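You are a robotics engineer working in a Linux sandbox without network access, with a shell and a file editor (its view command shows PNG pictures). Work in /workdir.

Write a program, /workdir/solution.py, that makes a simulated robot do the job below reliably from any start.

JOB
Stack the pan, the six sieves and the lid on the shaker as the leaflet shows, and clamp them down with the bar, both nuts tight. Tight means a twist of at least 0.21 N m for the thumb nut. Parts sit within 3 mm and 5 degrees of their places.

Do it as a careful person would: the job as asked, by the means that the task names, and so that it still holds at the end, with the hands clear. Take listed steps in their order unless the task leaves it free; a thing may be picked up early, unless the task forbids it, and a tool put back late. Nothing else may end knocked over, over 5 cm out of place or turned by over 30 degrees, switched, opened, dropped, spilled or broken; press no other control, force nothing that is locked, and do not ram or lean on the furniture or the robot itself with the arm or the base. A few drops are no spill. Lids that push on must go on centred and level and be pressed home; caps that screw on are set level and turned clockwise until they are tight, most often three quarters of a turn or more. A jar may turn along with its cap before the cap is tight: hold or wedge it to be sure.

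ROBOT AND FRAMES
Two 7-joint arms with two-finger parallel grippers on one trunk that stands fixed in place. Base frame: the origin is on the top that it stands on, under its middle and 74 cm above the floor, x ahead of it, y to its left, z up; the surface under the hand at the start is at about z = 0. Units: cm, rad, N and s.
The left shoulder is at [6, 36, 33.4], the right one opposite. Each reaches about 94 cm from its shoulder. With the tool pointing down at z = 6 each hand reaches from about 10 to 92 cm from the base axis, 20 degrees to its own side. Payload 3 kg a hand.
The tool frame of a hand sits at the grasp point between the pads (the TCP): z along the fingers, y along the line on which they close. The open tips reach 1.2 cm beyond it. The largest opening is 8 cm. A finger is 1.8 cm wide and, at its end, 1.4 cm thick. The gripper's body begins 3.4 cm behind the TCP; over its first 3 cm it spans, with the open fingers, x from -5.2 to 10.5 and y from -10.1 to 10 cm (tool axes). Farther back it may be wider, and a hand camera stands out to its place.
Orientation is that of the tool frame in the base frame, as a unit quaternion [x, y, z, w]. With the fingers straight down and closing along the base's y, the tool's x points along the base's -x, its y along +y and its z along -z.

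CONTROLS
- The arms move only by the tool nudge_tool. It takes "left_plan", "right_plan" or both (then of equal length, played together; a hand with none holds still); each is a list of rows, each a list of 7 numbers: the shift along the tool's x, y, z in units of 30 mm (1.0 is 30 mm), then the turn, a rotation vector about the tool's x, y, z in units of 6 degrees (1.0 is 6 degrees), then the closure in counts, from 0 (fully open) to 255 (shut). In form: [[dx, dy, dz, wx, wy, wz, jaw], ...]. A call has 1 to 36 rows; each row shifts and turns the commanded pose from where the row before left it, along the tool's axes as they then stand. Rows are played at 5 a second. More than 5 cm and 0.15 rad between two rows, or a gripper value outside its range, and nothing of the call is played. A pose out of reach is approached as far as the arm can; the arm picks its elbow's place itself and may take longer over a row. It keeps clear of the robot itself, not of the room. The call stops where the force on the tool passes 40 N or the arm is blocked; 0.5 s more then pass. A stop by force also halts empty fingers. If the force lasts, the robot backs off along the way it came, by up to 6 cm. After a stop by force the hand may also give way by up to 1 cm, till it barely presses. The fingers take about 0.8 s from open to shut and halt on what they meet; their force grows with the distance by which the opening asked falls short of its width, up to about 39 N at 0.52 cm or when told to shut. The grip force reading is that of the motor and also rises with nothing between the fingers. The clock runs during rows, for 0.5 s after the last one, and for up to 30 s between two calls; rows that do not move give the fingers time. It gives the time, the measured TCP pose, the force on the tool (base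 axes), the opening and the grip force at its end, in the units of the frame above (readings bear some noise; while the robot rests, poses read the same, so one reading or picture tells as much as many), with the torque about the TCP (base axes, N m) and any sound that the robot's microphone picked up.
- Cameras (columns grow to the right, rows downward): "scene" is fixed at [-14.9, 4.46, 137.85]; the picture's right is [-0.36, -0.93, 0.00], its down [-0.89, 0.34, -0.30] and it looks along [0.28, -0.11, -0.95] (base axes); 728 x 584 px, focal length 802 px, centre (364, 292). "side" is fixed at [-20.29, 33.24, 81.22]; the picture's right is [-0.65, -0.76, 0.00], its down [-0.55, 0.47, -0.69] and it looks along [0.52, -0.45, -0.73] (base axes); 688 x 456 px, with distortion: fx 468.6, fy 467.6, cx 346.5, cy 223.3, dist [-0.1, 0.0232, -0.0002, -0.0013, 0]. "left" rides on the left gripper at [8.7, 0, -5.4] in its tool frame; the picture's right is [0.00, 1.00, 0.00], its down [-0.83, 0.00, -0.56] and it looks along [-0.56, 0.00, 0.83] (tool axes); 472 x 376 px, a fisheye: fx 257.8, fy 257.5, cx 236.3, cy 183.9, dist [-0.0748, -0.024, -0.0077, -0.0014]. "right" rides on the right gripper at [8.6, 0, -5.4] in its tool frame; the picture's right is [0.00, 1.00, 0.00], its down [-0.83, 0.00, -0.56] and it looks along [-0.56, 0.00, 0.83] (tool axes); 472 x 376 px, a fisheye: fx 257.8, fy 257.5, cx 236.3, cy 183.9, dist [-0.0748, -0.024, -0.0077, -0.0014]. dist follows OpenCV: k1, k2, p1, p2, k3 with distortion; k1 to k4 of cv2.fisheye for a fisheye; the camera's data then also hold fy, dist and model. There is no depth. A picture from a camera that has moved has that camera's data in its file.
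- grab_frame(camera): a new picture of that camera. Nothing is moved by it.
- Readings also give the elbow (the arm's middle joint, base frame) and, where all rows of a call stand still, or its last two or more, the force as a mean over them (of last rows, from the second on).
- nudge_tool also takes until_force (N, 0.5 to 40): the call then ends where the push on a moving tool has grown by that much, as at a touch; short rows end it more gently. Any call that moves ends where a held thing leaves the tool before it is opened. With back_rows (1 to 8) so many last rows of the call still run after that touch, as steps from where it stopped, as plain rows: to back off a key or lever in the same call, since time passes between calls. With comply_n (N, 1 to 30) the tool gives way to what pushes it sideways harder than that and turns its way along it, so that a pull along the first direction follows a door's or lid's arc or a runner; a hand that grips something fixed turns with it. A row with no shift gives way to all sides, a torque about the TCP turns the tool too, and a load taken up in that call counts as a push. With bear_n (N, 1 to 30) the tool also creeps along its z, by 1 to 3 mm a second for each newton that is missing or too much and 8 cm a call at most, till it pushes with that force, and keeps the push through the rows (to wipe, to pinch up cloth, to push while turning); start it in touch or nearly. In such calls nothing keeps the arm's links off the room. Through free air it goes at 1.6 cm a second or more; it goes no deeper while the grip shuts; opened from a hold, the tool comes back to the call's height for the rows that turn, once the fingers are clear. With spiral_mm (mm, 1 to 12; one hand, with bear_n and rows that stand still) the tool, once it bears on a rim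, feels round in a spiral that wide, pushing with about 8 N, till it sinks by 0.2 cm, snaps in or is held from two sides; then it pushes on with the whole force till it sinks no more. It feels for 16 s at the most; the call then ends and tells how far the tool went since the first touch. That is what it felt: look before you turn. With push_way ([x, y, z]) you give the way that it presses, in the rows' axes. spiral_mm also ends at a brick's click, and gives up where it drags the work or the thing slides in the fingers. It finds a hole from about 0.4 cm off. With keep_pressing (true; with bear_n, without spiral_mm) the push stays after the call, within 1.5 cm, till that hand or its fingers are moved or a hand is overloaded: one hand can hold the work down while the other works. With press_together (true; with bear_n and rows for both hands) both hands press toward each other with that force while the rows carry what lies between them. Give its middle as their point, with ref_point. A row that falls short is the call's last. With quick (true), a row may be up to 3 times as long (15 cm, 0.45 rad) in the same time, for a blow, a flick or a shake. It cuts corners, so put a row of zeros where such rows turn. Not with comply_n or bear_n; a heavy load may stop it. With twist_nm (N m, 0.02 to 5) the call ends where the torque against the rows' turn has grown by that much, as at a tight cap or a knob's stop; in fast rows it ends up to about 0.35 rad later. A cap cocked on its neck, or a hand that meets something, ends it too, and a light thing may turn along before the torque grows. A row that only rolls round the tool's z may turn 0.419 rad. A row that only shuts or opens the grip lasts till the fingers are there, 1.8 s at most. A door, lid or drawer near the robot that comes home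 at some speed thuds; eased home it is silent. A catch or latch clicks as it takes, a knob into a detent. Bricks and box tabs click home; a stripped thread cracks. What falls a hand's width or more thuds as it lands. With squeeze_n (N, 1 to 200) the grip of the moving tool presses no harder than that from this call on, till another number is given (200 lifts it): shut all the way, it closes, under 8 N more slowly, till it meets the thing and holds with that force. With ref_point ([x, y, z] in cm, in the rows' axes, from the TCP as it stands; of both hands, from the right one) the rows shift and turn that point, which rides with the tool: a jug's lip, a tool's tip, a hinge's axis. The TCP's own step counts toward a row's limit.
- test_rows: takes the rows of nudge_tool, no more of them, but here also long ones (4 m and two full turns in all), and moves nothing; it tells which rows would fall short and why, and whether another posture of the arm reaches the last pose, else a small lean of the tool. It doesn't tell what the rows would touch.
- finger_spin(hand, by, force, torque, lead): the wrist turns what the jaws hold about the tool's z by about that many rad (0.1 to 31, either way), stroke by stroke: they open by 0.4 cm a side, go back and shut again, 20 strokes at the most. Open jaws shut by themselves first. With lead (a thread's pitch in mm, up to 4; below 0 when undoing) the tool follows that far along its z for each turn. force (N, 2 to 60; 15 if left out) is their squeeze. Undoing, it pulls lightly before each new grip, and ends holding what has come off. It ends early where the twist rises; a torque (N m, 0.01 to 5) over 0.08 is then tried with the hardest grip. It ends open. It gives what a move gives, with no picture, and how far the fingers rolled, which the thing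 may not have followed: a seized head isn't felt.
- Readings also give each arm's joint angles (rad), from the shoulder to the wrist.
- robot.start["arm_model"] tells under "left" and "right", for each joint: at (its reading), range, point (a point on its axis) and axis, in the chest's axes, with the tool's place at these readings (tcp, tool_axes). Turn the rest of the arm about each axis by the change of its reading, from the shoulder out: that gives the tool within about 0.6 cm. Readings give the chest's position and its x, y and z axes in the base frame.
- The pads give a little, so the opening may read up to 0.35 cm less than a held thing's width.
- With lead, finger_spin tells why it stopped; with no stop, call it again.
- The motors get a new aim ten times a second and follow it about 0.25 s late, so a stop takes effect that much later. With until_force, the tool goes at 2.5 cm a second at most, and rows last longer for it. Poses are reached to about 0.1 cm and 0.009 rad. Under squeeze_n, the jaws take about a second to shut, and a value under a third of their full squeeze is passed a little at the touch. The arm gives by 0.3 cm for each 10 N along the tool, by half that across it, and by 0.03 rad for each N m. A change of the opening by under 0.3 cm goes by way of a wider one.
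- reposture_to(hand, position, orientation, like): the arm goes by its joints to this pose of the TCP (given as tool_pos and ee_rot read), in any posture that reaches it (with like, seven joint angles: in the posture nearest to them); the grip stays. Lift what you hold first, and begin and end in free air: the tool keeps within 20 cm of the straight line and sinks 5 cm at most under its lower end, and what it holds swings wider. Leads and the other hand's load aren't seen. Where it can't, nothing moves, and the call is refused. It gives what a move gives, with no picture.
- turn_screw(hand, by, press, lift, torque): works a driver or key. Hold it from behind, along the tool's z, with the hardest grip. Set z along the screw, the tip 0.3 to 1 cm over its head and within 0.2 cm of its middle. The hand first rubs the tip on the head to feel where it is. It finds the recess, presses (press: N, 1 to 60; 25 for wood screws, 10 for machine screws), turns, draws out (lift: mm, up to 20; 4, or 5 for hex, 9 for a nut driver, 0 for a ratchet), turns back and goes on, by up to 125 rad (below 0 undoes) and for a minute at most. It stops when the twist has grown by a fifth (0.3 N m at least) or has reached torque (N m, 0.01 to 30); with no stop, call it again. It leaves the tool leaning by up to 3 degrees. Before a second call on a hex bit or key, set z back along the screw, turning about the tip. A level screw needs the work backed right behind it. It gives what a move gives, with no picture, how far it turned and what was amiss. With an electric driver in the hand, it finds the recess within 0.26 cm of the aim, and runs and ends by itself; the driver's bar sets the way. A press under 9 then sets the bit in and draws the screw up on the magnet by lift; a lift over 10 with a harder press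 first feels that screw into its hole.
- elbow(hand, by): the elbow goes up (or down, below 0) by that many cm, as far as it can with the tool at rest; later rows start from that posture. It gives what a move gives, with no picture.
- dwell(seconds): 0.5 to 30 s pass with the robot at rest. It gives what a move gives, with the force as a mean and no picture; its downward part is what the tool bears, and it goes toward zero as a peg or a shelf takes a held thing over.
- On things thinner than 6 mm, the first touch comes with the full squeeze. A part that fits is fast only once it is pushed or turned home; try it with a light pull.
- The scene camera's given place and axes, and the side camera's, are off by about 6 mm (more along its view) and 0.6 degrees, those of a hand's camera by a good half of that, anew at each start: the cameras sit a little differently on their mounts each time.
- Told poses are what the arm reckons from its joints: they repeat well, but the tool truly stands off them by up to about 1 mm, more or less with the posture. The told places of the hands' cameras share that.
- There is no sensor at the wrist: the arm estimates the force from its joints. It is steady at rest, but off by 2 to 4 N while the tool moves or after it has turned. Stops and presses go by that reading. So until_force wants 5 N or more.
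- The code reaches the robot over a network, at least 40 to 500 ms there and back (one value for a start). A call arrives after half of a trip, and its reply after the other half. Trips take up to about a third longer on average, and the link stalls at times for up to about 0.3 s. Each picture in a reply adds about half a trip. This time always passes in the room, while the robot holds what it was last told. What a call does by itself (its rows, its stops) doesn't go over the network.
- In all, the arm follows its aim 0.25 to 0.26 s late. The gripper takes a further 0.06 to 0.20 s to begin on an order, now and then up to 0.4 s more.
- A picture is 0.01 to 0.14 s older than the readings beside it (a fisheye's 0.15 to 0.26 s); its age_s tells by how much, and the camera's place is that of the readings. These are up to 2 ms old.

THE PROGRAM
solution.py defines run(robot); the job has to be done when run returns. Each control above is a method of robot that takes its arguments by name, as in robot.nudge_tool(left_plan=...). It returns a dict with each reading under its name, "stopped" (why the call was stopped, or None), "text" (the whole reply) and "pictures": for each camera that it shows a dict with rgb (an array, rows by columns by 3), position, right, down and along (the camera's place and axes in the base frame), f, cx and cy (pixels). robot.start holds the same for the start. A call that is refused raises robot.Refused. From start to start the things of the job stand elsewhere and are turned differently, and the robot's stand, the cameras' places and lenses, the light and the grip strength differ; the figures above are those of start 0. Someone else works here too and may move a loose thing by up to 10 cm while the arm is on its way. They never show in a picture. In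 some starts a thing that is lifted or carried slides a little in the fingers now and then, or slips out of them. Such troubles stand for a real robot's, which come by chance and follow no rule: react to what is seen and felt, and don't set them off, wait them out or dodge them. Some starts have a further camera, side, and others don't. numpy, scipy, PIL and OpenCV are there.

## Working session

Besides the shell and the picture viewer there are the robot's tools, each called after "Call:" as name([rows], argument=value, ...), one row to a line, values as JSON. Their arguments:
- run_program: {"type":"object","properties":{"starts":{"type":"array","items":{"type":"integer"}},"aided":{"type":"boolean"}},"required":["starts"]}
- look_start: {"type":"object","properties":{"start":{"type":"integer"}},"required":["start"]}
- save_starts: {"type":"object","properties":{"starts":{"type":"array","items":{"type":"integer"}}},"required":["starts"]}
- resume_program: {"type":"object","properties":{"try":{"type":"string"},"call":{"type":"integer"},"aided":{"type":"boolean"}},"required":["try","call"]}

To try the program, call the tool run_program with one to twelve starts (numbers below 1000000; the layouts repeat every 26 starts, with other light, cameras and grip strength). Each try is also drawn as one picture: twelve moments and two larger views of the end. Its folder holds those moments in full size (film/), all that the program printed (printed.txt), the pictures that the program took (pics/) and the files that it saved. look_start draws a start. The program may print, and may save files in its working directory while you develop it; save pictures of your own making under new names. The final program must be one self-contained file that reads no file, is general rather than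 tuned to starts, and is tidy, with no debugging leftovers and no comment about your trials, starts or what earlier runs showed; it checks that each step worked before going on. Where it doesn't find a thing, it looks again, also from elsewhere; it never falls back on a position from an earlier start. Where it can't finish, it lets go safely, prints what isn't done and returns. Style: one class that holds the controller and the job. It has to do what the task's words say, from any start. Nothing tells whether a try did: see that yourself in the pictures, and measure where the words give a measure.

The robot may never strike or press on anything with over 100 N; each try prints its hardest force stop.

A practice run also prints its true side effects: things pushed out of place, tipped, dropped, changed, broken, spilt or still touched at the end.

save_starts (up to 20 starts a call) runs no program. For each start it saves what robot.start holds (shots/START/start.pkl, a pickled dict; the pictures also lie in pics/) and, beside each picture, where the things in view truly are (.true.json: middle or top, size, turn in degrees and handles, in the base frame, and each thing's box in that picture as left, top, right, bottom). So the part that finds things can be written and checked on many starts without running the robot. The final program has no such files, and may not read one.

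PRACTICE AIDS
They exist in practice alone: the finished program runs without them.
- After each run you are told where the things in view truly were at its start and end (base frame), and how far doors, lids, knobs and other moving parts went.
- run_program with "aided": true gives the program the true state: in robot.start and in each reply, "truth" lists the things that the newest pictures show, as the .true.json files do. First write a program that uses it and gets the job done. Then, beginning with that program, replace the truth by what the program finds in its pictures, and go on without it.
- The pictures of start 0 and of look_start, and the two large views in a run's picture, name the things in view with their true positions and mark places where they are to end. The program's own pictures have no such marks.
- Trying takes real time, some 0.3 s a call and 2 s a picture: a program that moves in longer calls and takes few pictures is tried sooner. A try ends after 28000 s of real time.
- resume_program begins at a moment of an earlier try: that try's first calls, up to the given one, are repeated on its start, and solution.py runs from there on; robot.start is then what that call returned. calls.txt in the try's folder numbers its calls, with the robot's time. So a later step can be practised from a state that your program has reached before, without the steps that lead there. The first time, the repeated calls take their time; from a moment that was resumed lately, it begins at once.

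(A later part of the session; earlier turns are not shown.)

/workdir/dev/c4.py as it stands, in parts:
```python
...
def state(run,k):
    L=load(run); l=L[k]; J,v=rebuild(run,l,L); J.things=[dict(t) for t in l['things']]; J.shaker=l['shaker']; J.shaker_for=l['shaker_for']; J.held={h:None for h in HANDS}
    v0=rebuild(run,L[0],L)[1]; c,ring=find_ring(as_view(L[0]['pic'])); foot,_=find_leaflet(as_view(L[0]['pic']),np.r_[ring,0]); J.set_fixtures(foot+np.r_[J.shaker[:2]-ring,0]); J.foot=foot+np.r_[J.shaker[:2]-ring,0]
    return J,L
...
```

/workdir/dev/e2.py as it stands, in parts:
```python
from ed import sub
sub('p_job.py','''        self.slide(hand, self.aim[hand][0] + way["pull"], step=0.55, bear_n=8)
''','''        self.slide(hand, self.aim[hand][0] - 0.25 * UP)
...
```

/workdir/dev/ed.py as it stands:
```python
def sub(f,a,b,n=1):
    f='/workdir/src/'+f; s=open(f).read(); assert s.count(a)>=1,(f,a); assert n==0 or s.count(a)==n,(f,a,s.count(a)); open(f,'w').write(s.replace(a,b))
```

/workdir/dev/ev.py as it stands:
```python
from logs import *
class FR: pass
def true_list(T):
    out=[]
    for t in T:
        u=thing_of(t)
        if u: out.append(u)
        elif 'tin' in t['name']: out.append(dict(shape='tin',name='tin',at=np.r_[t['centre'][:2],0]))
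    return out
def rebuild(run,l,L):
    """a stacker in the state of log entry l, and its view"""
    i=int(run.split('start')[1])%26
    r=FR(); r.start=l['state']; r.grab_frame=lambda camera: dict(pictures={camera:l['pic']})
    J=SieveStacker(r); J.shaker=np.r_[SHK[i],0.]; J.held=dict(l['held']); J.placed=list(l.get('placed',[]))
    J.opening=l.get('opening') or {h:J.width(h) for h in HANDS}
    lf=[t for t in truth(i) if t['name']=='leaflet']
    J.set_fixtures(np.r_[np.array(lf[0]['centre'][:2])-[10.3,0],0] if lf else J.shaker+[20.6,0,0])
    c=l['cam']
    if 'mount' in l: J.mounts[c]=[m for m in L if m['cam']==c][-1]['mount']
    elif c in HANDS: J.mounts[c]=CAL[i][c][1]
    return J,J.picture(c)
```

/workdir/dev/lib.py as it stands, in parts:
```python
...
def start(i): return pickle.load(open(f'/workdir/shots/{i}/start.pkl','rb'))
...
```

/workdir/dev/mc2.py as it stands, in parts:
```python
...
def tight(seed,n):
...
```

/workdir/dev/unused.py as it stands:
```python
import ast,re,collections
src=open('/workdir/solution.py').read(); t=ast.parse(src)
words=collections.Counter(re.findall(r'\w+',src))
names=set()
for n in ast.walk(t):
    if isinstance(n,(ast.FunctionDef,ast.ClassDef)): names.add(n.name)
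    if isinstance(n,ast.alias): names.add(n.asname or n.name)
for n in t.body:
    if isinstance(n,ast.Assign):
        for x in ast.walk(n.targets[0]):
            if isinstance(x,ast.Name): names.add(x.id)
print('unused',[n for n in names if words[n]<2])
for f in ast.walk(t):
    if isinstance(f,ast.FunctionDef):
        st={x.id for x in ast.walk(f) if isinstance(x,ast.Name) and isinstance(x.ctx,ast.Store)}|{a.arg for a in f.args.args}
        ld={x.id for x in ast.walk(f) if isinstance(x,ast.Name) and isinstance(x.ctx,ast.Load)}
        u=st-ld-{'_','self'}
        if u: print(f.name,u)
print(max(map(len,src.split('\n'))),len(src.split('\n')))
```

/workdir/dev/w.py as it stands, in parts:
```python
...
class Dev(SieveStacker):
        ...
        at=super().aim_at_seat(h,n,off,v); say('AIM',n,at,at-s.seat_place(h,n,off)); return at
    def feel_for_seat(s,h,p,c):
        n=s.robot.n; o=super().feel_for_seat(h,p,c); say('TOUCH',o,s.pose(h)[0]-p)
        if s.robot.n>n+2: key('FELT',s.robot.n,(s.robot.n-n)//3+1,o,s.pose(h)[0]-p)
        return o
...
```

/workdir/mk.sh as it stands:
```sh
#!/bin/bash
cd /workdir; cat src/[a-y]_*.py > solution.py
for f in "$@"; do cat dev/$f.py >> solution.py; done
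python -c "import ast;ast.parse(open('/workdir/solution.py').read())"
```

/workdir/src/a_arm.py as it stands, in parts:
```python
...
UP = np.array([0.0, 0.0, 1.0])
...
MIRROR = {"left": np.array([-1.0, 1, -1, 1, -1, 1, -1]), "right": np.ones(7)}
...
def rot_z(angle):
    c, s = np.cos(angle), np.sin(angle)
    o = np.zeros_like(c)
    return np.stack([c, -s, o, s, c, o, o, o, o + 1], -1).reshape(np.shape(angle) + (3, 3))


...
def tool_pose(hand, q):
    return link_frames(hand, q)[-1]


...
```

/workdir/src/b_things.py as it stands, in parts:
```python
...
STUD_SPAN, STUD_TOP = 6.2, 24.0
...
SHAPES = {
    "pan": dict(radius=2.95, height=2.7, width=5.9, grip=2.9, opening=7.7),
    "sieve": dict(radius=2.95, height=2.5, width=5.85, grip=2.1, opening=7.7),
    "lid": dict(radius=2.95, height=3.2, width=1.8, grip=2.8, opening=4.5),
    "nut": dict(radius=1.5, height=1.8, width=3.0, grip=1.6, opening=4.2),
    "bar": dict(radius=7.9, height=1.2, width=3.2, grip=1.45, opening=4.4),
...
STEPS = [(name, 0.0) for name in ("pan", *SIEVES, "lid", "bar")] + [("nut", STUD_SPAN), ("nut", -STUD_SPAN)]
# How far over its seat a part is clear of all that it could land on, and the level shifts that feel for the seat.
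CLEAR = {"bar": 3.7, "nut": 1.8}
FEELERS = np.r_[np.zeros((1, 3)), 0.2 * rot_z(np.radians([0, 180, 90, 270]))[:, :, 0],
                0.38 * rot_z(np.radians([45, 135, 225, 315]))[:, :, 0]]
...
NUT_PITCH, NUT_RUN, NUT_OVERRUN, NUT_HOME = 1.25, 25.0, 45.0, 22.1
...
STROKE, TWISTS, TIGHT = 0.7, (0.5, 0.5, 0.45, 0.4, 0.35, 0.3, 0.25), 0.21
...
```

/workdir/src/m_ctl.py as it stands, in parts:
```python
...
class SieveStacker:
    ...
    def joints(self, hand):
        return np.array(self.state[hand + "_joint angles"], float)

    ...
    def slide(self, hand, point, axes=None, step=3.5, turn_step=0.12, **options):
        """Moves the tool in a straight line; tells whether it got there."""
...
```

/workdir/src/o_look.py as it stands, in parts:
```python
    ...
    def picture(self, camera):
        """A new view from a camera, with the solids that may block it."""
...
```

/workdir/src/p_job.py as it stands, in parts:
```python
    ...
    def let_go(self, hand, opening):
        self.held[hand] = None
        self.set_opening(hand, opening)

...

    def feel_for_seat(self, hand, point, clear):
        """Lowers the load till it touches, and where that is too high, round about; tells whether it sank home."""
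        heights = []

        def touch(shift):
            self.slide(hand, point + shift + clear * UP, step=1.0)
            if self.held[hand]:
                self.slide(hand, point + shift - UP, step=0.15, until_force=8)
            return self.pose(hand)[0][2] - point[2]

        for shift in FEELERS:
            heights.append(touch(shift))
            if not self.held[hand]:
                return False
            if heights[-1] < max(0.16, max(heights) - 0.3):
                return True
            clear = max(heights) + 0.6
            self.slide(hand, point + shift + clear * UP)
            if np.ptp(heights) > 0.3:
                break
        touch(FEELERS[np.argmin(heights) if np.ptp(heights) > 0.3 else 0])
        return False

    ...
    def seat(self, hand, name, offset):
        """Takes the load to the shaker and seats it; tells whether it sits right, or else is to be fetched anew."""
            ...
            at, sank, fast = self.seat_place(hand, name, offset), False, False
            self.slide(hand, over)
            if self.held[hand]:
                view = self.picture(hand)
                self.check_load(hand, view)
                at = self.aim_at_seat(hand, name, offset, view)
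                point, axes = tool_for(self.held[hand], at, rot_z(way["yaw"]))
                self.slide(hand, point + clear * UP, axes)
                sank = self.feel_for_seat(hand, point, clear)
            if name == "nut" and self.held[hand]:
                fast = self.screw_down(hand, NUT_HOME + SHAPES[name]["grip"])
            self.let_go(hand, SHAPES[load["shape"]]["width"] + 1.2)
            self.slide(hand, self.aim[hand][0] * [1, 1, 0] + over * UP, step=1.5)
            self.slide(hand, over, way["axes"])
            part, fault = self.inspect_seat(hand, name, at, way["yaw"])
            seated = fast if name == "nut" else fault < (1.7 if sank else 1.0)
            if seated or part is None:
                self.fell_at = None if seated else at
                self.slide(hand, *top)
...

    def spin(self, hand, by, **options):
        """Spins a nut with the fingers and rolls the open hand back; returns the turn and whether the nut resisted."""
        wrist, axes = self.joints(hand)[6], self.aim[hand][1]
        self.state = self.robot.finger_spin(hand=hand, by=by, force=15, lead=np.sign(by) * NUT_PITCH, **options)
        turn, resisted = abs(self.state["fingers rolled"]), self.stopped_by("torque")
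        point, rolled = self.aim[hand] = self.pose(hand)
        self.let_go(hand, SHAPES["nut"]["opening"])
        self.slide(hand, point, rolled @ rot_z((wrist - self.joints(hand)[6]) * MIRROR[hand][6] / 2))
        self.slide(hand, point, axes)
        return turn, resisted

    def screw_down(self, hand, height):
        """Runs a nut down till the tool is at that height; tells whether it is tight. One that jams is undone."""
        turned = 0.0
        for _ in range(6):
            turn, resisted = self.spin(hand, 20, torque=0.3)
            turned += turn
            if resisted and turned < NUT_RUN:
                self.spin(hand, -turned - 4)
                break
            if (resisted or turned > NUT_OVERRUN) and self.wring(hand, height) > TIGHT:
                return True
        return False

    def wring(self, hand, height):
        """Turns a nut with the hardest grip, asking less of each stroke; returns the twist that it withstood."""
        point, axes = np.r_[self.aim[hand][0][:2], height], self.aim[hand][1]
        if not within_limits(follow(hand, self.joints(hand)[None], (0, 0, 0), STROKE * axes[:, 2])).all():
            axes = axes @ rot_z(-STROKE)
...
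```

```bash
cd /workdir/runs; cat > ../dev/spins.py <<'E'
import glob,re,numpy as np,collections
R=[]
for f in sorted(glob.glob('/workdir/runs/0[345]*/moves.txt')):
    prev=None
    for l in open(f):
        m=re.match(r'(\d+) (\w+) (\w) \[([^\]]*)\] w (\S+) F \[([^\]]*)\] t\d+ dt(\S+)(.*)',l)
        if not m: continue
        p=np.array(m[4].split(','),float)
        if m[2]=='finge' and prev is not None:
            r=re.search(r'rolled: ([-\d.]+)',l); why=m[8].split('[')[0].strip()[:50]
            R.append((f.split('/')[3],int(m[1]),prev,p,float(r[1]),why,float(m[7])))
        prev=p
print(len(R),collections.Counter(re.sub(r'[\d.]+','#',r[5]) for r in R))
d=np.array([np.hypot(*(r[3]-r[2])[:2]) for r in R]); print(np.percentile(d,[50,90,99,100]))
print(np.percentile([r[3][2] for r in R],[0,1,5,25,50]))
for r,x in zip(R,d):
    if x>0.25 or r[3][2]<23.2 or ('nothing' in r[5] and r[4]>0): print(r[0],r[1],r[2],(r[3]-r[2]).round(2),r[4:])
E
python ../dev/spins.py; grep -h "^!! NUT" 0[45]*/moves.txt | sort | uniq -c | sort -k4 | awk '{$2="";$3="";print}' | tr '\n' ';'
```

```text
373 Counter({'': 251, 'the twist at the wrist rose to the torque asked fo': 110, 'the jaws are shut, and hold nothing': 9, 'the grip shut on nothing': 3})
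[0.06082763 0.13401459 0.26892669 2.84344861]
[22.63   22.7116 23.52   23.67   23.91  ]
037_start64 307 [25.98  0.42 23.48] [ 0.14 -0.41  0.3 ] (9.739, '', 65.8)
037_start65 396 [30.96 10.38 25.32] [ 0.03 -0.07 -0.42] (2.793, 'the grip shut on nothing', 21.8)
046_start83 380 [31.07 -9.63 23.58] [-0.23  0.34  0.25] (12.933, '', 71.4)
047_start127 364 [31.18 -9.99 24.51] [-0.23  0.28 -0.49] (19.024, '', 66.3)
052_start201 353 [30.98 12.82 23.93] [-2.06  1.96 -1.3 ] (17.453, 'the grip shut on nothing', 82.6)
052_start201 357 [26.76 13.66 22.67] [-0.05 -0.01  0.05] (0.0, 'the jaws are shut, and hold nothing', 4.6)
052_start201 361 [26.69 13.67 22.69] [ 0.01 -0.01 -0.01] (0.0, 'the jaws are shut, and hold nothing', 4.7)
052_start201 365 [26.65 13.68 22.67] [ 0.05 -0.01  0.02] (0.0, 'the jaws are shut, and hold nothing', 4.6)
052_start201 369 [26.65 13.67 22.69] [ 0.01 -0.01 -0.01] (0.0, 'the jaws are shut, and hold nothing', 5.0)
052_start202 305 [30.72 12.85 25.76] [ 0.05  0.04 -0.3 ] (1.571, 'the grip shut on nothing', 22.1)
1   False [2, 0, 0, 0, 0, 0] [];1   False [20, 17, 0, 0, 0, 0] [];1   True [16, 16, 8] [0.5];1   True [16, 17, 5] [0.5];1   True [16, 17, 6] [0.5];1   True [16, 17, 8] [0.5];1   True [17, 17, 10] [0.5];1   True [17, 17, 17] [0.5];2   True [17, 17, 3] [0.5];4   True [17, 17, 4] [0.5];2   True [17, 17, 5] [0.5];1   True [17, 17, 6] [0.3];1   True [17, 17, 6] [0.45];1   True [17, 17, 6] [0.4];5   True [17, 17, 6] [0.5];1   True [17, 17, 8] [0.5];1   True [17, 17, 9] [0.5];1   True [17, 18, 2] [0.5];2   True [17, 18, 3] [0.5];1   True [17, 18, 6] [0.5];1   True [17, 18, 7] [0.5];1   True [18, 18, 12] [0.45];2   True [18, 18, 1] [0.5];3   True [18, 18, 2] [0.5];1   True [18, 18, 3] [0.5];2   True [18, 18, 4] [0.5];1   True [18, 18, 5] [0.4];1   True [18, 18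, 5] [0.5];1   True [19, 18] [0.4];1   True [19, 18] [0.5];1   True [19, 19, 10] [0.5];1   True [19, 19, 11] [0.5];1   True [19, 19, 12] [0.45];1   True [19, 19, 13] [0.5];1   True [19, 19, 16] [0.45];3   True [19, 19, 16] [0.5];1   True [19, 19, 1] [0.5];1   True [19, 19, 3] [0.5];1   True [19, 19, 5] [0.5];1   True [19, 19, 8] [0.5];1   True [19, 19, 9] [0.5];3   True [19, 19] [0.5];1   True [19, 20, 10] [0.5];1   True [19, 20, 4] [0.5];8   True [20, 18] [0.5];3   True [20, 19] [0.5];1   True [20, 20, 10] [0.5];1   True [20, 20, 11] [0.4];1   True [20, 20, 11] [0.5];1   True [20, 20, 12] [0.45];1   True [20, 20, 12] [0.5];1   True [20, 20, 13] [0.45];1   True [20, 20, 14] [0.4];1   True [20, 20, 14] [0.5];1   True [20, 20, 17] [0.5];2   True [20, 20, 2] [0.5];1   True [20, 20, 4] [0.5];1   True [20, 20, 5] [0.5];1   True [20, 20, 7] [0.5];1   True [20, 20, 8] [0.5];
```

```bash
cd /workdir/runs; cat > ../dev/nuts.py <<'E'
import glob,re,numpy as np
R=[]
for f in sorted(glob.glob('/workdir/runs/0[345]*/moves.txt')):
    load=touch=None;felt=''
    for l in open(f):
        if l.startswith('LOAD'): load=l[5:70].strip(); felt=''
        if l.startswith('TOUCH'): touch=l.strip()
        if l.startswith('!! FELT'): felt=l.split()[3]
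        if l.startswith('!! NUT') and touch: R.append((f.split('/')[3],load,touch,felt,l[3:].strip()))
print(len(R)); m=[float(r[1].split()[1]) for r in R]; print(np.percentile(m,[0,2,5,10,50]))
for r,x in zip(R,m):
    if 'False' in r[2] or 'False' in r[4] or r[3] or x<0.45: print(*r)
E
python ../dev/nuts.py; cd ../dev; cat > d34.py <<'E'
from ev import *
L=load('052_start202')
ims=[]
for k in (60,61):
    l=L[k]; im=l['pic']['rgb'][:,:,::-1]
    ims.append(cv2.resize((255*(im[170:330,150:320]/255.)**.7).astype(np.uint8),None,fx=3.5,fy=3.5,interpolation=cv2.INTER_CUBIC))
l=[x for x in L if x['tag']=='seat'][-1]; im=l['pic']['rgb'][:,:,::-1]
ims.append(cv2.resize((255*(im[170:330,150:320]/255.)**.7).astype(np.uint8),None,fx=3.5,fy=3.5,interpolation=cv2.INTER_CUBIC))
cv2.imwrite('/workdir/v/a.png',np.hstack(ims))
E
python d34.py
```

```text
129
[0.27  0.338 0.43  0.514 0.65 ]
030_start10 match 0.63 slid [0. 0. 0.] [0. 0. 0.] TRUE-fit [-0.23 -0.07  0.06 TOUCH True [0.23 0.01 0.37] 2 NUT True [20, 20, 3] [0.5]
030_start10 match 0.55 slid [0. 0. 0.] [0. 0. 0.] TRUE-fit [-0.17  0.15  0.05 TOUCH False [ 0.07 -0.08  0.92] 10 NUT True [19, 19, 4] [0.5]
037_start65 match 0.43 slid [0. 0. 0.] [0. 0. 0.] TOUCH False [ 0.05 -0.02  0.79] 10 NUT True [3, 18, 18, 18] [0.3]
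046_start84 match 0.49 slid [0. 0. 0.] [0. 0. 0.] TOUCH False [-0.05 -0.03  1.05] 10 NUT True [20, 20, 2] [0.5]
046_start84 match 0.67 slid [0. 0. 0.] [0. 0. 0.] TOUCH True [-0.    0.08  0.05] 4 NUT True [19, 19, 9] [0.5]
046_start87 match 0.71 slid [0. 0. 0.] [0. 0. 0.] TOUCH True [ 0.04 -0.02  0.04] 5 NUT True [17, 17, 6] [0.5]
046_start92 match 0.27 slid [0. 0. 0.] [0. 0. 0.] TOUCH True [ 0.11 -0.03  0.02]  NUT True [17, 18, 3] [0.5]
047_start120 match 0.67 slid [0. 0. 0.] [0. 0. 0.] TOUCH True [0.12 0.03 0.01] 2 NUT True [19, 18] [0.4]
047_start125 match 0.61 slid [0. 0. 0.] [0. 0. 0.] TOUCH True [-0.11  0.14 -0.01] 4 NUT True [18, 18, 1] [0.5]
047_start125 match 0.54 slid [0. 0. 0.] [0. 0. 0.] TOUCH True [-0.16  0.15 -0.01] 3 NUT True [18, 18, 4] [0.5]
047_start127 match 0.6 slid [-0.02  0.    0.2 ] [-0.   -1.43 -0.  ] TOUCH True [ 0.21 -0.22 -0.18] 9 NUT True [19, 19, 16] [0.5]
049_start137 match 0.39 slid [0. 0. 0.] [0. 0. 0.] TOUCH True [0.04 0.03 0.04]  NUT True [17, 17, 8] [0.5]
049_start141 match 0.74 slid [0. 0. 0.] [0. 0. 0.] TOUCH True [-0.1   0.06  0.  ] 3 NUT True [20, 18] [0.5]
049_start148 match 0.31 slid [0. 0. 0.] [0. 0. 0.] TOUCH True [ 0.06 -0.04  0.02]  NUT True [17, 17, 6] [0.3]
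049_start174 match 0.62 slid [0. 0. 0.] [0. 0. 0.] TOUCH True [ 0.14 -0.01  0.01] 2 NUT True [16, 16, 8] [0.5]
052_start191 match 0.36 slid [0. 0. 0.] [0. 0. 0.] TOUCH True [ 0.02 -0.06  0.03]  NUT True [17, 17, 3] [0.5]
052_start193 match 0.57 slid [0.02 0.   0.31] [ 0.   -0.01  0.  ] TOUCH True [-0.09  0.07 -0.04] 4 NUT True [17, 17, 4] [0.5]
052_start196 match 0.68 slid [0. 0. 0.] [0. 0. 0.] TOUCH True [-0.03  0.04 -0.03] 3 NUT True [20, 20, 2] [0.5]
052_start201 match 0.64 slid [0. 0. 0.] [0. 0. 0.] TOUCH True [-0.03  0.03  0.02]  NUT False [20, 17, 0, 0, 0, 0] []
052_start202 match 0.31 slid [0. 0. 0.] [0. 0. 0.] TOUCH False [-0.26  0.09  1.31] 4 NUT False [2, 0, 0, 0, 0, 0] []
052_start202 match 0.4 slid [0. 0. 0.] [0. 0. 0.] TOUCH True [ 0.11 -0.04  0.01]  NUT True [17, 17, 5] [0.5]
052_start202 match 0.43 slid [0. 0. 0.] [0. 0. 0.] TOUCH True [ 0.1  -0.04  0.  ]  NUT True [17, 18, 6] [0.5]
```

View /workdir/v/a.png

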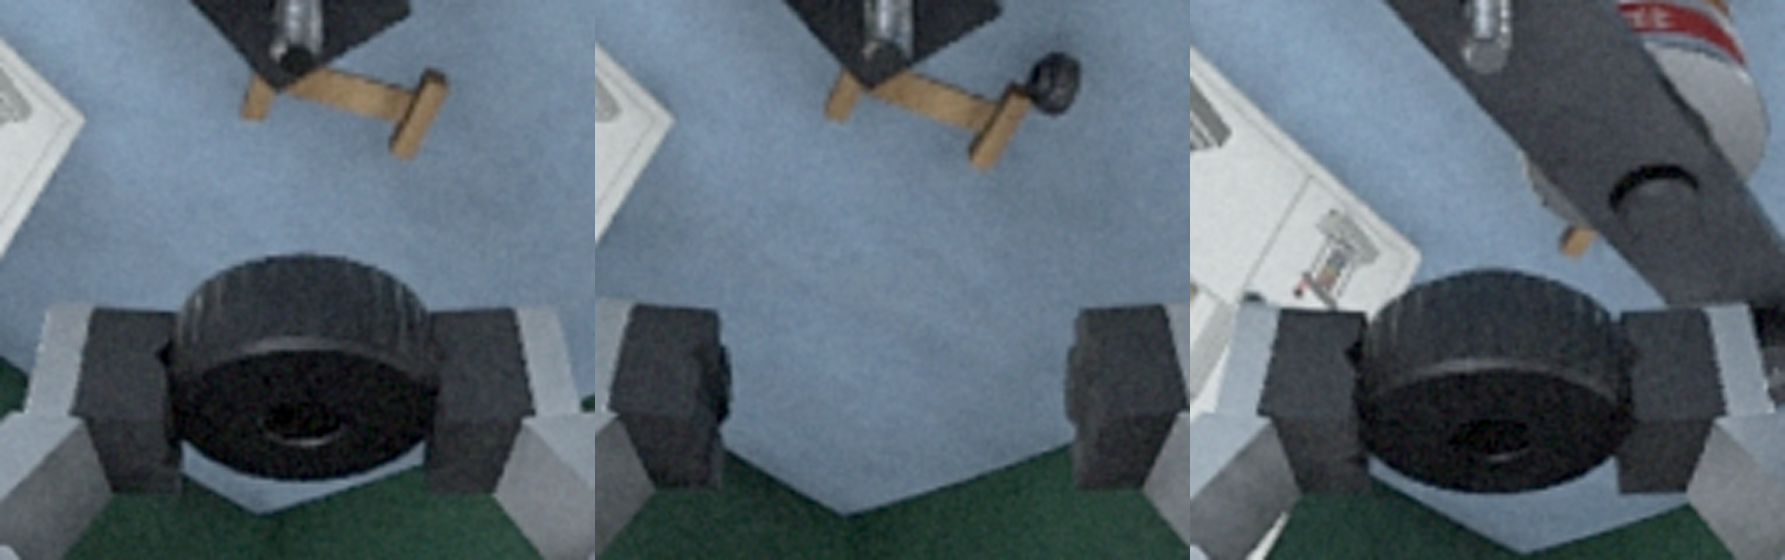

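```bash
cd /workdir/runs; cat > ../dev/touch.py <<'E'
import glob,re,numpy as np,collections
first=collections.defaultdict(list)
for f in sorted(glob.glob('/workdir/runs/0[345]*/moves.txt')):
    name=None
    for l in open(f):
        if l.startswith('AIM'): name=l.split()[1]; zs=[]
        m=re.match(r'(\d+) nudge (\w) \[([^\]]*)\]',l)
        if m and name:
            p=np.array(m[3].split(','),float)
            if 'changed by as much' in l: zs.append(p[2])
        if l.startswith('TOUCH') and name:
            off=np.array(re.search(r'\[(.*)\]',l)[1].split(),float); hs=np.array(zs)-(p[2]-off[2])
            kind=name if name in('nut','bar','pan','lid') else 'sieve'
            if len(hs): first[kind].append(hs[0])
            if len(hs)>1 and kind in('nut','bar'): print(f.split('/')[3],name,l.split()[1],hs.round(2))
            name=None
for k,v in first.items(): print(k,len(v),np.percentile(v,[0,5,50,85,95,100]).round(2))
E
python ../dev/touch.py | sort -k2,2 -s
```

```text
nut 129 [-0.11 -0.03  0.02  0.06  0.92  1.04]
sieve 402 [-0.26 -0.07 -0.01  0.02  0.05  0.56]
bar 64 [-0.1  -0.09 -0.01  0.04  1.24  3.09]
lid 67 [-0.13 -0.08 -0.03 -0.01  0.03  0.31]
pan 69 [-0.07 -0.05  0.01  0.23  0.31  0.45]
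030_start10 bar True [ 2.9  -0.04]
046_start80 bar False [1.41 1.47 1.21 1.87 0.04]
046_start82 bar True [3.09 0.55]
047_start126 bar True [0.28 0.09]
052_start189 bar True [2.93 3.03 0.91]
030_start10 nut True [1.04 0.37]
030_start10 nut False [0.92 1.02 1.03 1.01 0.9  1.01 1.04 1.04 0.95 0.92]
037_start65 nut False [1.02 1.04 1.03 0.98 0.85 0.98 0.85 0.95 1.12 0.79]
046_start84 nut False [0.94 0.87 1.04 1.03 1.05 1.04 1.04 1.03 1.03 1.05]
046_start84 nut True [0.94 1.   0.94 0.05]
046_start87 nut True [0.92 0.98 0.94 1.02 0.04]
047_start120 nut True [0.82 0.01]
047_start125 nut True [ 0.82  1.03  0.89 -0.01]
047_start125 nut True [ 0.93  1.02 -0.01]
047_start127 nut True [ 0.88  0.87  0.89  0.89  0.79  0.89  0.89  0.87 -0.18]
049_start141 nut True [0.89 1.04 0.  ]
049_start174 nut True [0.92 0.01]
052_start193 nut True [ 0.94  1.    0.89 -0.04]
052_start196 nut True [ 0.89  0.95 -0.03]
052_start202 nut False [0.24 0.28 0.78 1.31]
```

```bash
cd /workdir/dev; cat > e3.py <<'E'
from ed import sub
sub('p_job.py','''    def spin(self, hand, by, **options):
        """Spins a nut with the fingers and rolls the open hand back; returns the turn and whether the nut resisted."""
        wrist, axes = self.joints(hand)[6], self.aim[hand][1]
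''','''    def spin(self, hand, rod, by, **options):
        """Spins a nut with the fingers and rolls the open hand back; returns the turn and whether the nut resisted.

        A hand that has strayed from the rod comes back to it from above.
        """
        wrist, (start, axes) = self.joints(hand)[6], self.aim[hand]
''')
sub('p_job.py','''        self.let_go(hand, SHAPES["nut"]["opening"])
        self.slide(hand, point, rolled @ rot_z((wrist - self.joints(hand)[6]) * MIRROR[hand][6] / 2))
        self.slide(hand, point, axes)
        return turn, resisted

    def screw_down(self, hand, height):
        """Runs a nut down till the tool is at that height; tells whether it is tight. One that jams is undone."""
        turned = 0.0
        for _ in range(6):
            turn, resisted = self.spin(hand, 20, torque=0.3)
            turned += turn
            if resisted and turned < NUT_RUN:
                self.spin(hand, -turned - 4)
                break
            if (resisted or turned > NUT_OVERRUN) and self.wring(hand, height) > TIGHT:
                return True
        return False

    def wring(self, hand, height):
        """Turns a nut with the hardest grip, asking less of each stroke; returns the twist that it withstood."""
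        point, axes = np.r_[self.aim[hand][0][:2], height], self.aim[hand][1]
''','''        strayed = np.linalg.norm(point[:2] - rod) > 0.6
        self.let_go(hand, SHAPES["nut"]["opening"])
        if strayed:
            self.slide(hand, np.r_[point[:2], STUD_TOP + 3.5], step=1.0)
            point = np.r_[rod, STUD_TOP + 3.5]
        self.slide(hand, point, rolled @ rot_z((wrist - self.joints(hand)[6]) * MIRROR[hand][6] / 2))
        self.slide(hand, point, axes)
        if strayed:
            self.slide(hand, np.r_[rod, start[2]], step=0.3, until_force=10)
        return turn, resisted

    def screw_down(self, hand, rod):
        """Runs a nut down the rod at that place (x, y); tells whether it is tight. One that jams is undone."""
        turned = 0.0
        for _ in range(6):
            turn, resisted = self.spin(hand, rod, 20, torque=0.3)
            turned += turn
            if resisted and turned < NUT_RUN:
                self.spin(hand, rod, -turned - 4)
                break
            if (resisted or turned > NUT_OVERRUN) and self.wring(hand) > TIGHT:
                return True
            if not (turn or resisted):
                break
        return False

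    def wring(self, hand):
        """Turns a nut with the hardest grip, asking less of each stroke; returns the twist that it withstood."""
        point, axes = np.r_[self.aim[hand][0][:2], NUT_HOME + SHAPES["nut"]["grip"]], self.aim[hand][1]
''')
sub('p_job.py','self.screw_down(hand, NUT_HOME + SHAPES[name]["grip"])','self.screw_down(hand, at[:2])')
sub('p_job.py','''    def feel_for_seat(self, hand, point, clear):
''','''    def feel_for_seat(self, hand, point, clear, sunk):
''')
sub('p_job.py','max(0.16, max(heights) - 0.3)','max(sunk, max(heights) - 0.3)')
sub('p_job.py','self.feel_for_seat(hand, point, clear)','self.feel_for_seat(hand, point, clear, SUNK.get(name, 0.16))')
sub('b_things.py','''# How far over its seat a part is clear of all that it could land on, and the level shifts that feel for the seat.
CLEAR = {"bar": 3.7, "nut": 1.8}
''','''# How far over its seat a part is clear of all that it could land on, how far over it a touch still counts as
# having sunk in, and the level shifts that feel for the seat.
CLEAR, SUNK = {"bar": 3.7, "nut": 1.8}, {"nut": 0.45}
''')
E
python e3.py; sed -i 's/def feel_for_seat(s,h,p,c):/def feel_for_seat(s,h,p,*c):/; s/super().feel_for_seat(h,p,c)/super().feel_for_seat(h,p,*c)/' w.py
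cd ../runs; python - <<'E'
import difflib
def seq(r): return [(l.split()[0],l.split()[1],l.split()[3]) for l in open(r+'/calls.txt')]
a,b=seq('051_start207'),seq('052_start207')
for op in difflib.SequenceMatcher(None,[x[2] for x in a],[x[2] for x in b],autojunk=False).get_opcodes():
    if op[0]!='equal': print(op,[(x[1],x[2][:3]) for x in a[op[1]:op[2]]],'|',[x[2][:3] for x in b[op[3]:op[4]]])
E
cat > ../dev/rods.py <<'E'
import glob,re,numpy as np
D=[]
for f in sorted(glob.glob('/workdir/runs/0[345]*/moves.txt')):
    for l in open(f):
        if l.startswith('AIM nut'): at=np.array(re.search(r'\[(.*?)\]',l)[1].split(),float)
        m=re.match(r'(\d+) finge (\w) \[([^\]]*)\]',l)
        if m: D.append(np.hypot(*(np.array(m[3].split(','),float)-at)[:2]))
print(np.sort(D)[-16:].round(2))
E
python ../dev/rods.py
```

```text
('insert', 3, 3, 3, 4) [] | ['rep']
('delete', 13, 14, 14, 14) [('32.4', 'rep')] | []
('delete', 19, 20, 19, 19) [('41.2', 'rep')] | []
('delete', 30, 31, 29, 29) [('59.7', 'rep')] | []
('delete', 50, 51, 48, 48) [('126.9', 'rep')] | []
('insert', 61, 61, 58, 60) [] | ['rep', 'rep']
('insert', 181, 181, 180, 181) [] | ['rep']
('delete', 190, 192, 190, 190) [('380.2', 'rep'), ('382.3', 'rep')] | []
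('delete', 328, 336, 326, 326) [('842.5', 'fin'), ('843.9', 'nud'), ('848.1', 'nud'), ('853.3', 'nud'), ('854.2', 'nud'), ('855.9', 'nud'), ('861.7', 'nud'), ('862.8', 'nud')] | []
[0.22 0.23 0.23 0.23 0.23 0.24 0.25 0.25 0.26 0.27 0.47 2.96 4.41 4.43
 4.43 4.46]
```

```bash
cd /workdir; python - <<'E'
import pickle
M=pickle.load(open('runs/052_start201/moves.pkl','rb')); q=[m for m in M if m[0]==352][0][4]
open('dev/strayx.py','w').write(f'''
def run(robot):
    global NUT_RUN
    NUT_RUN=10
    spy=Spy(robot); J=Dev(spy); h='left'; q=np.array({list(q)}); J.opening[h]=4.2
    J.state=dict(robot.start); J.state['left_joint angles']=q; J.aim[h]=(np.array([30.98,12.82,23.93]),tool_pose(h,q)[1])
    def once(**k):
        del spy.finger_spin
        return dict(robot.start,**{{'fingers rolled':17.45,'stopped':'the grip shut on nothing'}})
    spy.finger_spin=once
    print(robot.start['text'][-900:])
    print(J.screw_down(h,np.array([31.02,12.7])))
    J.slide(h,J.aim[h][0]+7*UP); J.picture(h)
''')
E
./mk.sh w strayx
```

```text
(no output)
```

Call:
resume_program(try="052_start201", call=353)

```text
start 201: the program ran to its end; ended at 866 s after 15 calls; force stops 0; side effects: none; picture: runs/053_start201/film.png
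truly, at the start (base frame, cm): catch pan middle [22.4, -31.2, 1.4], turned 19.0 degrees; purple sieve middle [43.6, 0.8, 1.3], turned 155.0 degrees; blue sieve middle [20.9, 22.3, 1.3], turned 132.0 degrees; green sieve middle [14.8, -21.2, 1.3], turned -45.0 degrees; yellow sieve middle [28.7, 45.9, 1.3], turned 124.0 degrees; orange sieve middle [30.9, 30.9, 1.3], turned -116.0 degrees; red sieve middle [31.9, -13.8, 1.3], turned -11.0 degrees; sieve lid middle [18.5, 4.6, 1.6], turned 103.0 degrees; clamp bar middle [55.0, 36.3, 0.6], turned -21.0 degrees; thumb nut middle [10.7, -3.0, 0.9], turned -169.0 degrees; thumb nut middle [44.6, -16.2, 0.9], turned 114.0 degrees; leaflet middle [60.2, 3.6, 13.3], turned -88.0 degrees; bar rest middle [43.0, 30.0, 0.7], turned -90.0 degrees
truly, at the end (base frame, cm): catch pan middle [31.0, 6.5, 6.8], turned 92.0 degrees; purple sieve middle [30.9, 6.5, 8.9], turned 178.0 degrees; blue sieve middle [31.0, 6.5, 10.9], turned 21.0 degrees; green sieve middle [30.9, 6.5, 12.9], turned -4.0 degrees; yellow sieve middle [30.9, 6.6, 14.9], turned -95.0 degrees; orange sieve middle [30.9, 6.6, 16.9], turned -73.0 degrees; red sieve middle [31.0, 6.5, 18.9], turned -17.0 degrees; sieve lid middle [31.0, 6.5, 21.2], turned -175.0 degrees; clamp bar middle [31.0, 6.4, 21.6], turned -91.0 degrees; thumb nut middle [10.7, -3.0, 0.9], turned -169.0 degrees; thumb nut middle [31.0, 12.7, 23.0], turned 101.0 degrees; bar rest middle [43.0, 30.0, 0.7], turned -90.0 degrees; leaflet middle [60.2, 3.6, 13.3], turned -88.0 degrees
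clock: 808.0
left_tool_pos: [28.91, 14.78, 22.64]
left_ee_rot: [0.928, -0.371, -0.011, -0.001]
left_force: [0.5, 3.8, 2.1]
left_mean force: [-5.91, 8.89, 2.39]
left_moment: [0.12, -0.41, 0.07]
left_width: 0.0
left_grip_force: 11.3
left_joint angles: [1.283, -0.677, -0.614, 2.902, -0.469, 0.901, -2.808]
left_elbow: [6.39, 51.29, 62.18]
right_tool_pos: [19.73, -36.04, 73.29]
right_ee_rot: [-0.001, 1.0, 0.001, 0.001]
right_force: [-3.1, -0.3, -4.0]
right_mean force: [-3.12, -0.29, -3.75]
right_moment: [-0.2, -0.48, -0.05]
right_width: 2.98
right_grip_force: 0.1
right_joint angles: [0.002, -0.801, -0.002, 1.6, 0.0, 2.339, -0.002]
right_elbow: [-10.88, -35.98, 61.29]
chest position: [-0.01, -0.0, 33.39]
chest axes: [[1.0, 0.0, 0.0], [0.0, 1.0, 0.0], [0.0, 0.0, 1.0]]
fingers rolled: 17.453
strokes: 6
stopped: the grip shut on nothing
NUT True [17, 5] [0.5]
True
```

```bash
cd /workdir; cp clean_051.py.txt solution.py; cut -c1-300 runs/053_start201/moves.txt
```

```text
1 nudge l [28.9, 14.77, 22.63] w 4.16 F [0.8, 2.9, 2.2] t810 dt809.5  
2 nudge l [28.89, 14.81, 27.53] w 4.16 F [0.9, 3.1, 2.4] t811 dt1.7  
3 nudge l [31.04, 12.71, 27.37] w 4.16 F [0.6, 2.9, 4.4] t815 dt3.7  
4 nudge l [31.01, 12.74, 27.4] w 4.16 F [0.7, 0.4, 1.0] t819 dt4.5  
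5 nudge l [31.02, 12.59, 23.87] w 4.16 F [0.3, 0.1, -0.3] t822 dt3.1  
6 finge l [31.01, 12.71, 23.94] w 4.65 F [0.5, 1.4, 1.6] t853 dt30.5 the twist at the wrist rose to the torque asked for ['fingers rolled: 5.149', 'strokes: 4', 'stopped: the twist at the wrist rose to the torque asked for']
7 nudge l [31.01, 12.71, 23.94] w 4.26 F [0.4, 1.6, 1.7] t854 dt1.3  
8 nudge l [31.03, 12.68, 23.92] w 4.26 F [0.4, 0.9, 1.1] t857 dt2.3  
9 nudge l [31.0, 12.73, 23.93] w 4.26 F [-0.2, -0.7, -1.8] t859 dt2.7  
10 nudge l [30.97, 12.73, 23.74] w 4.26 F [0.1, -1.1, -0.9] t860 dt0.9  
11 nudge l [30.98, 12.74, 23.75] w 2.85 F [1.6, -0.8, -1.0] t862 dt1.3  
12 nudge l [30.98, 12.74, 23.75] w 2.85 F [0.4, 0.4, -0.2] t863 dt1.4 stopped in row 3 (left hand): the torque grew by the amount asked; the commanded pose is n 
13 nudge l [30.98, 12.74, 23.75] w 4.14 F [0.3, 0.8, -0.5] t864 dt1.6  
WRING 0.5
!! NUT True [17, 5] [0.5]
14 nudge l [30.96, 12.81, 30.72] w 4.14 F [-0.5, 0.8, -0.9] t866 dt1.4  
15 PIC 0 left run
```

```bash
cd /workdir; ./mk.sh; python dev/unused.py; python -c "import solution"; rm -rf src_bak6; cp -r src src_bak6; cp solution.py clean_054.py.txt; grep -n -i "trial\|debug\|start[0-9]\|open(\|pickle\|truth" solution.py
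```

```text
unused ['__init__']
127 1738
```

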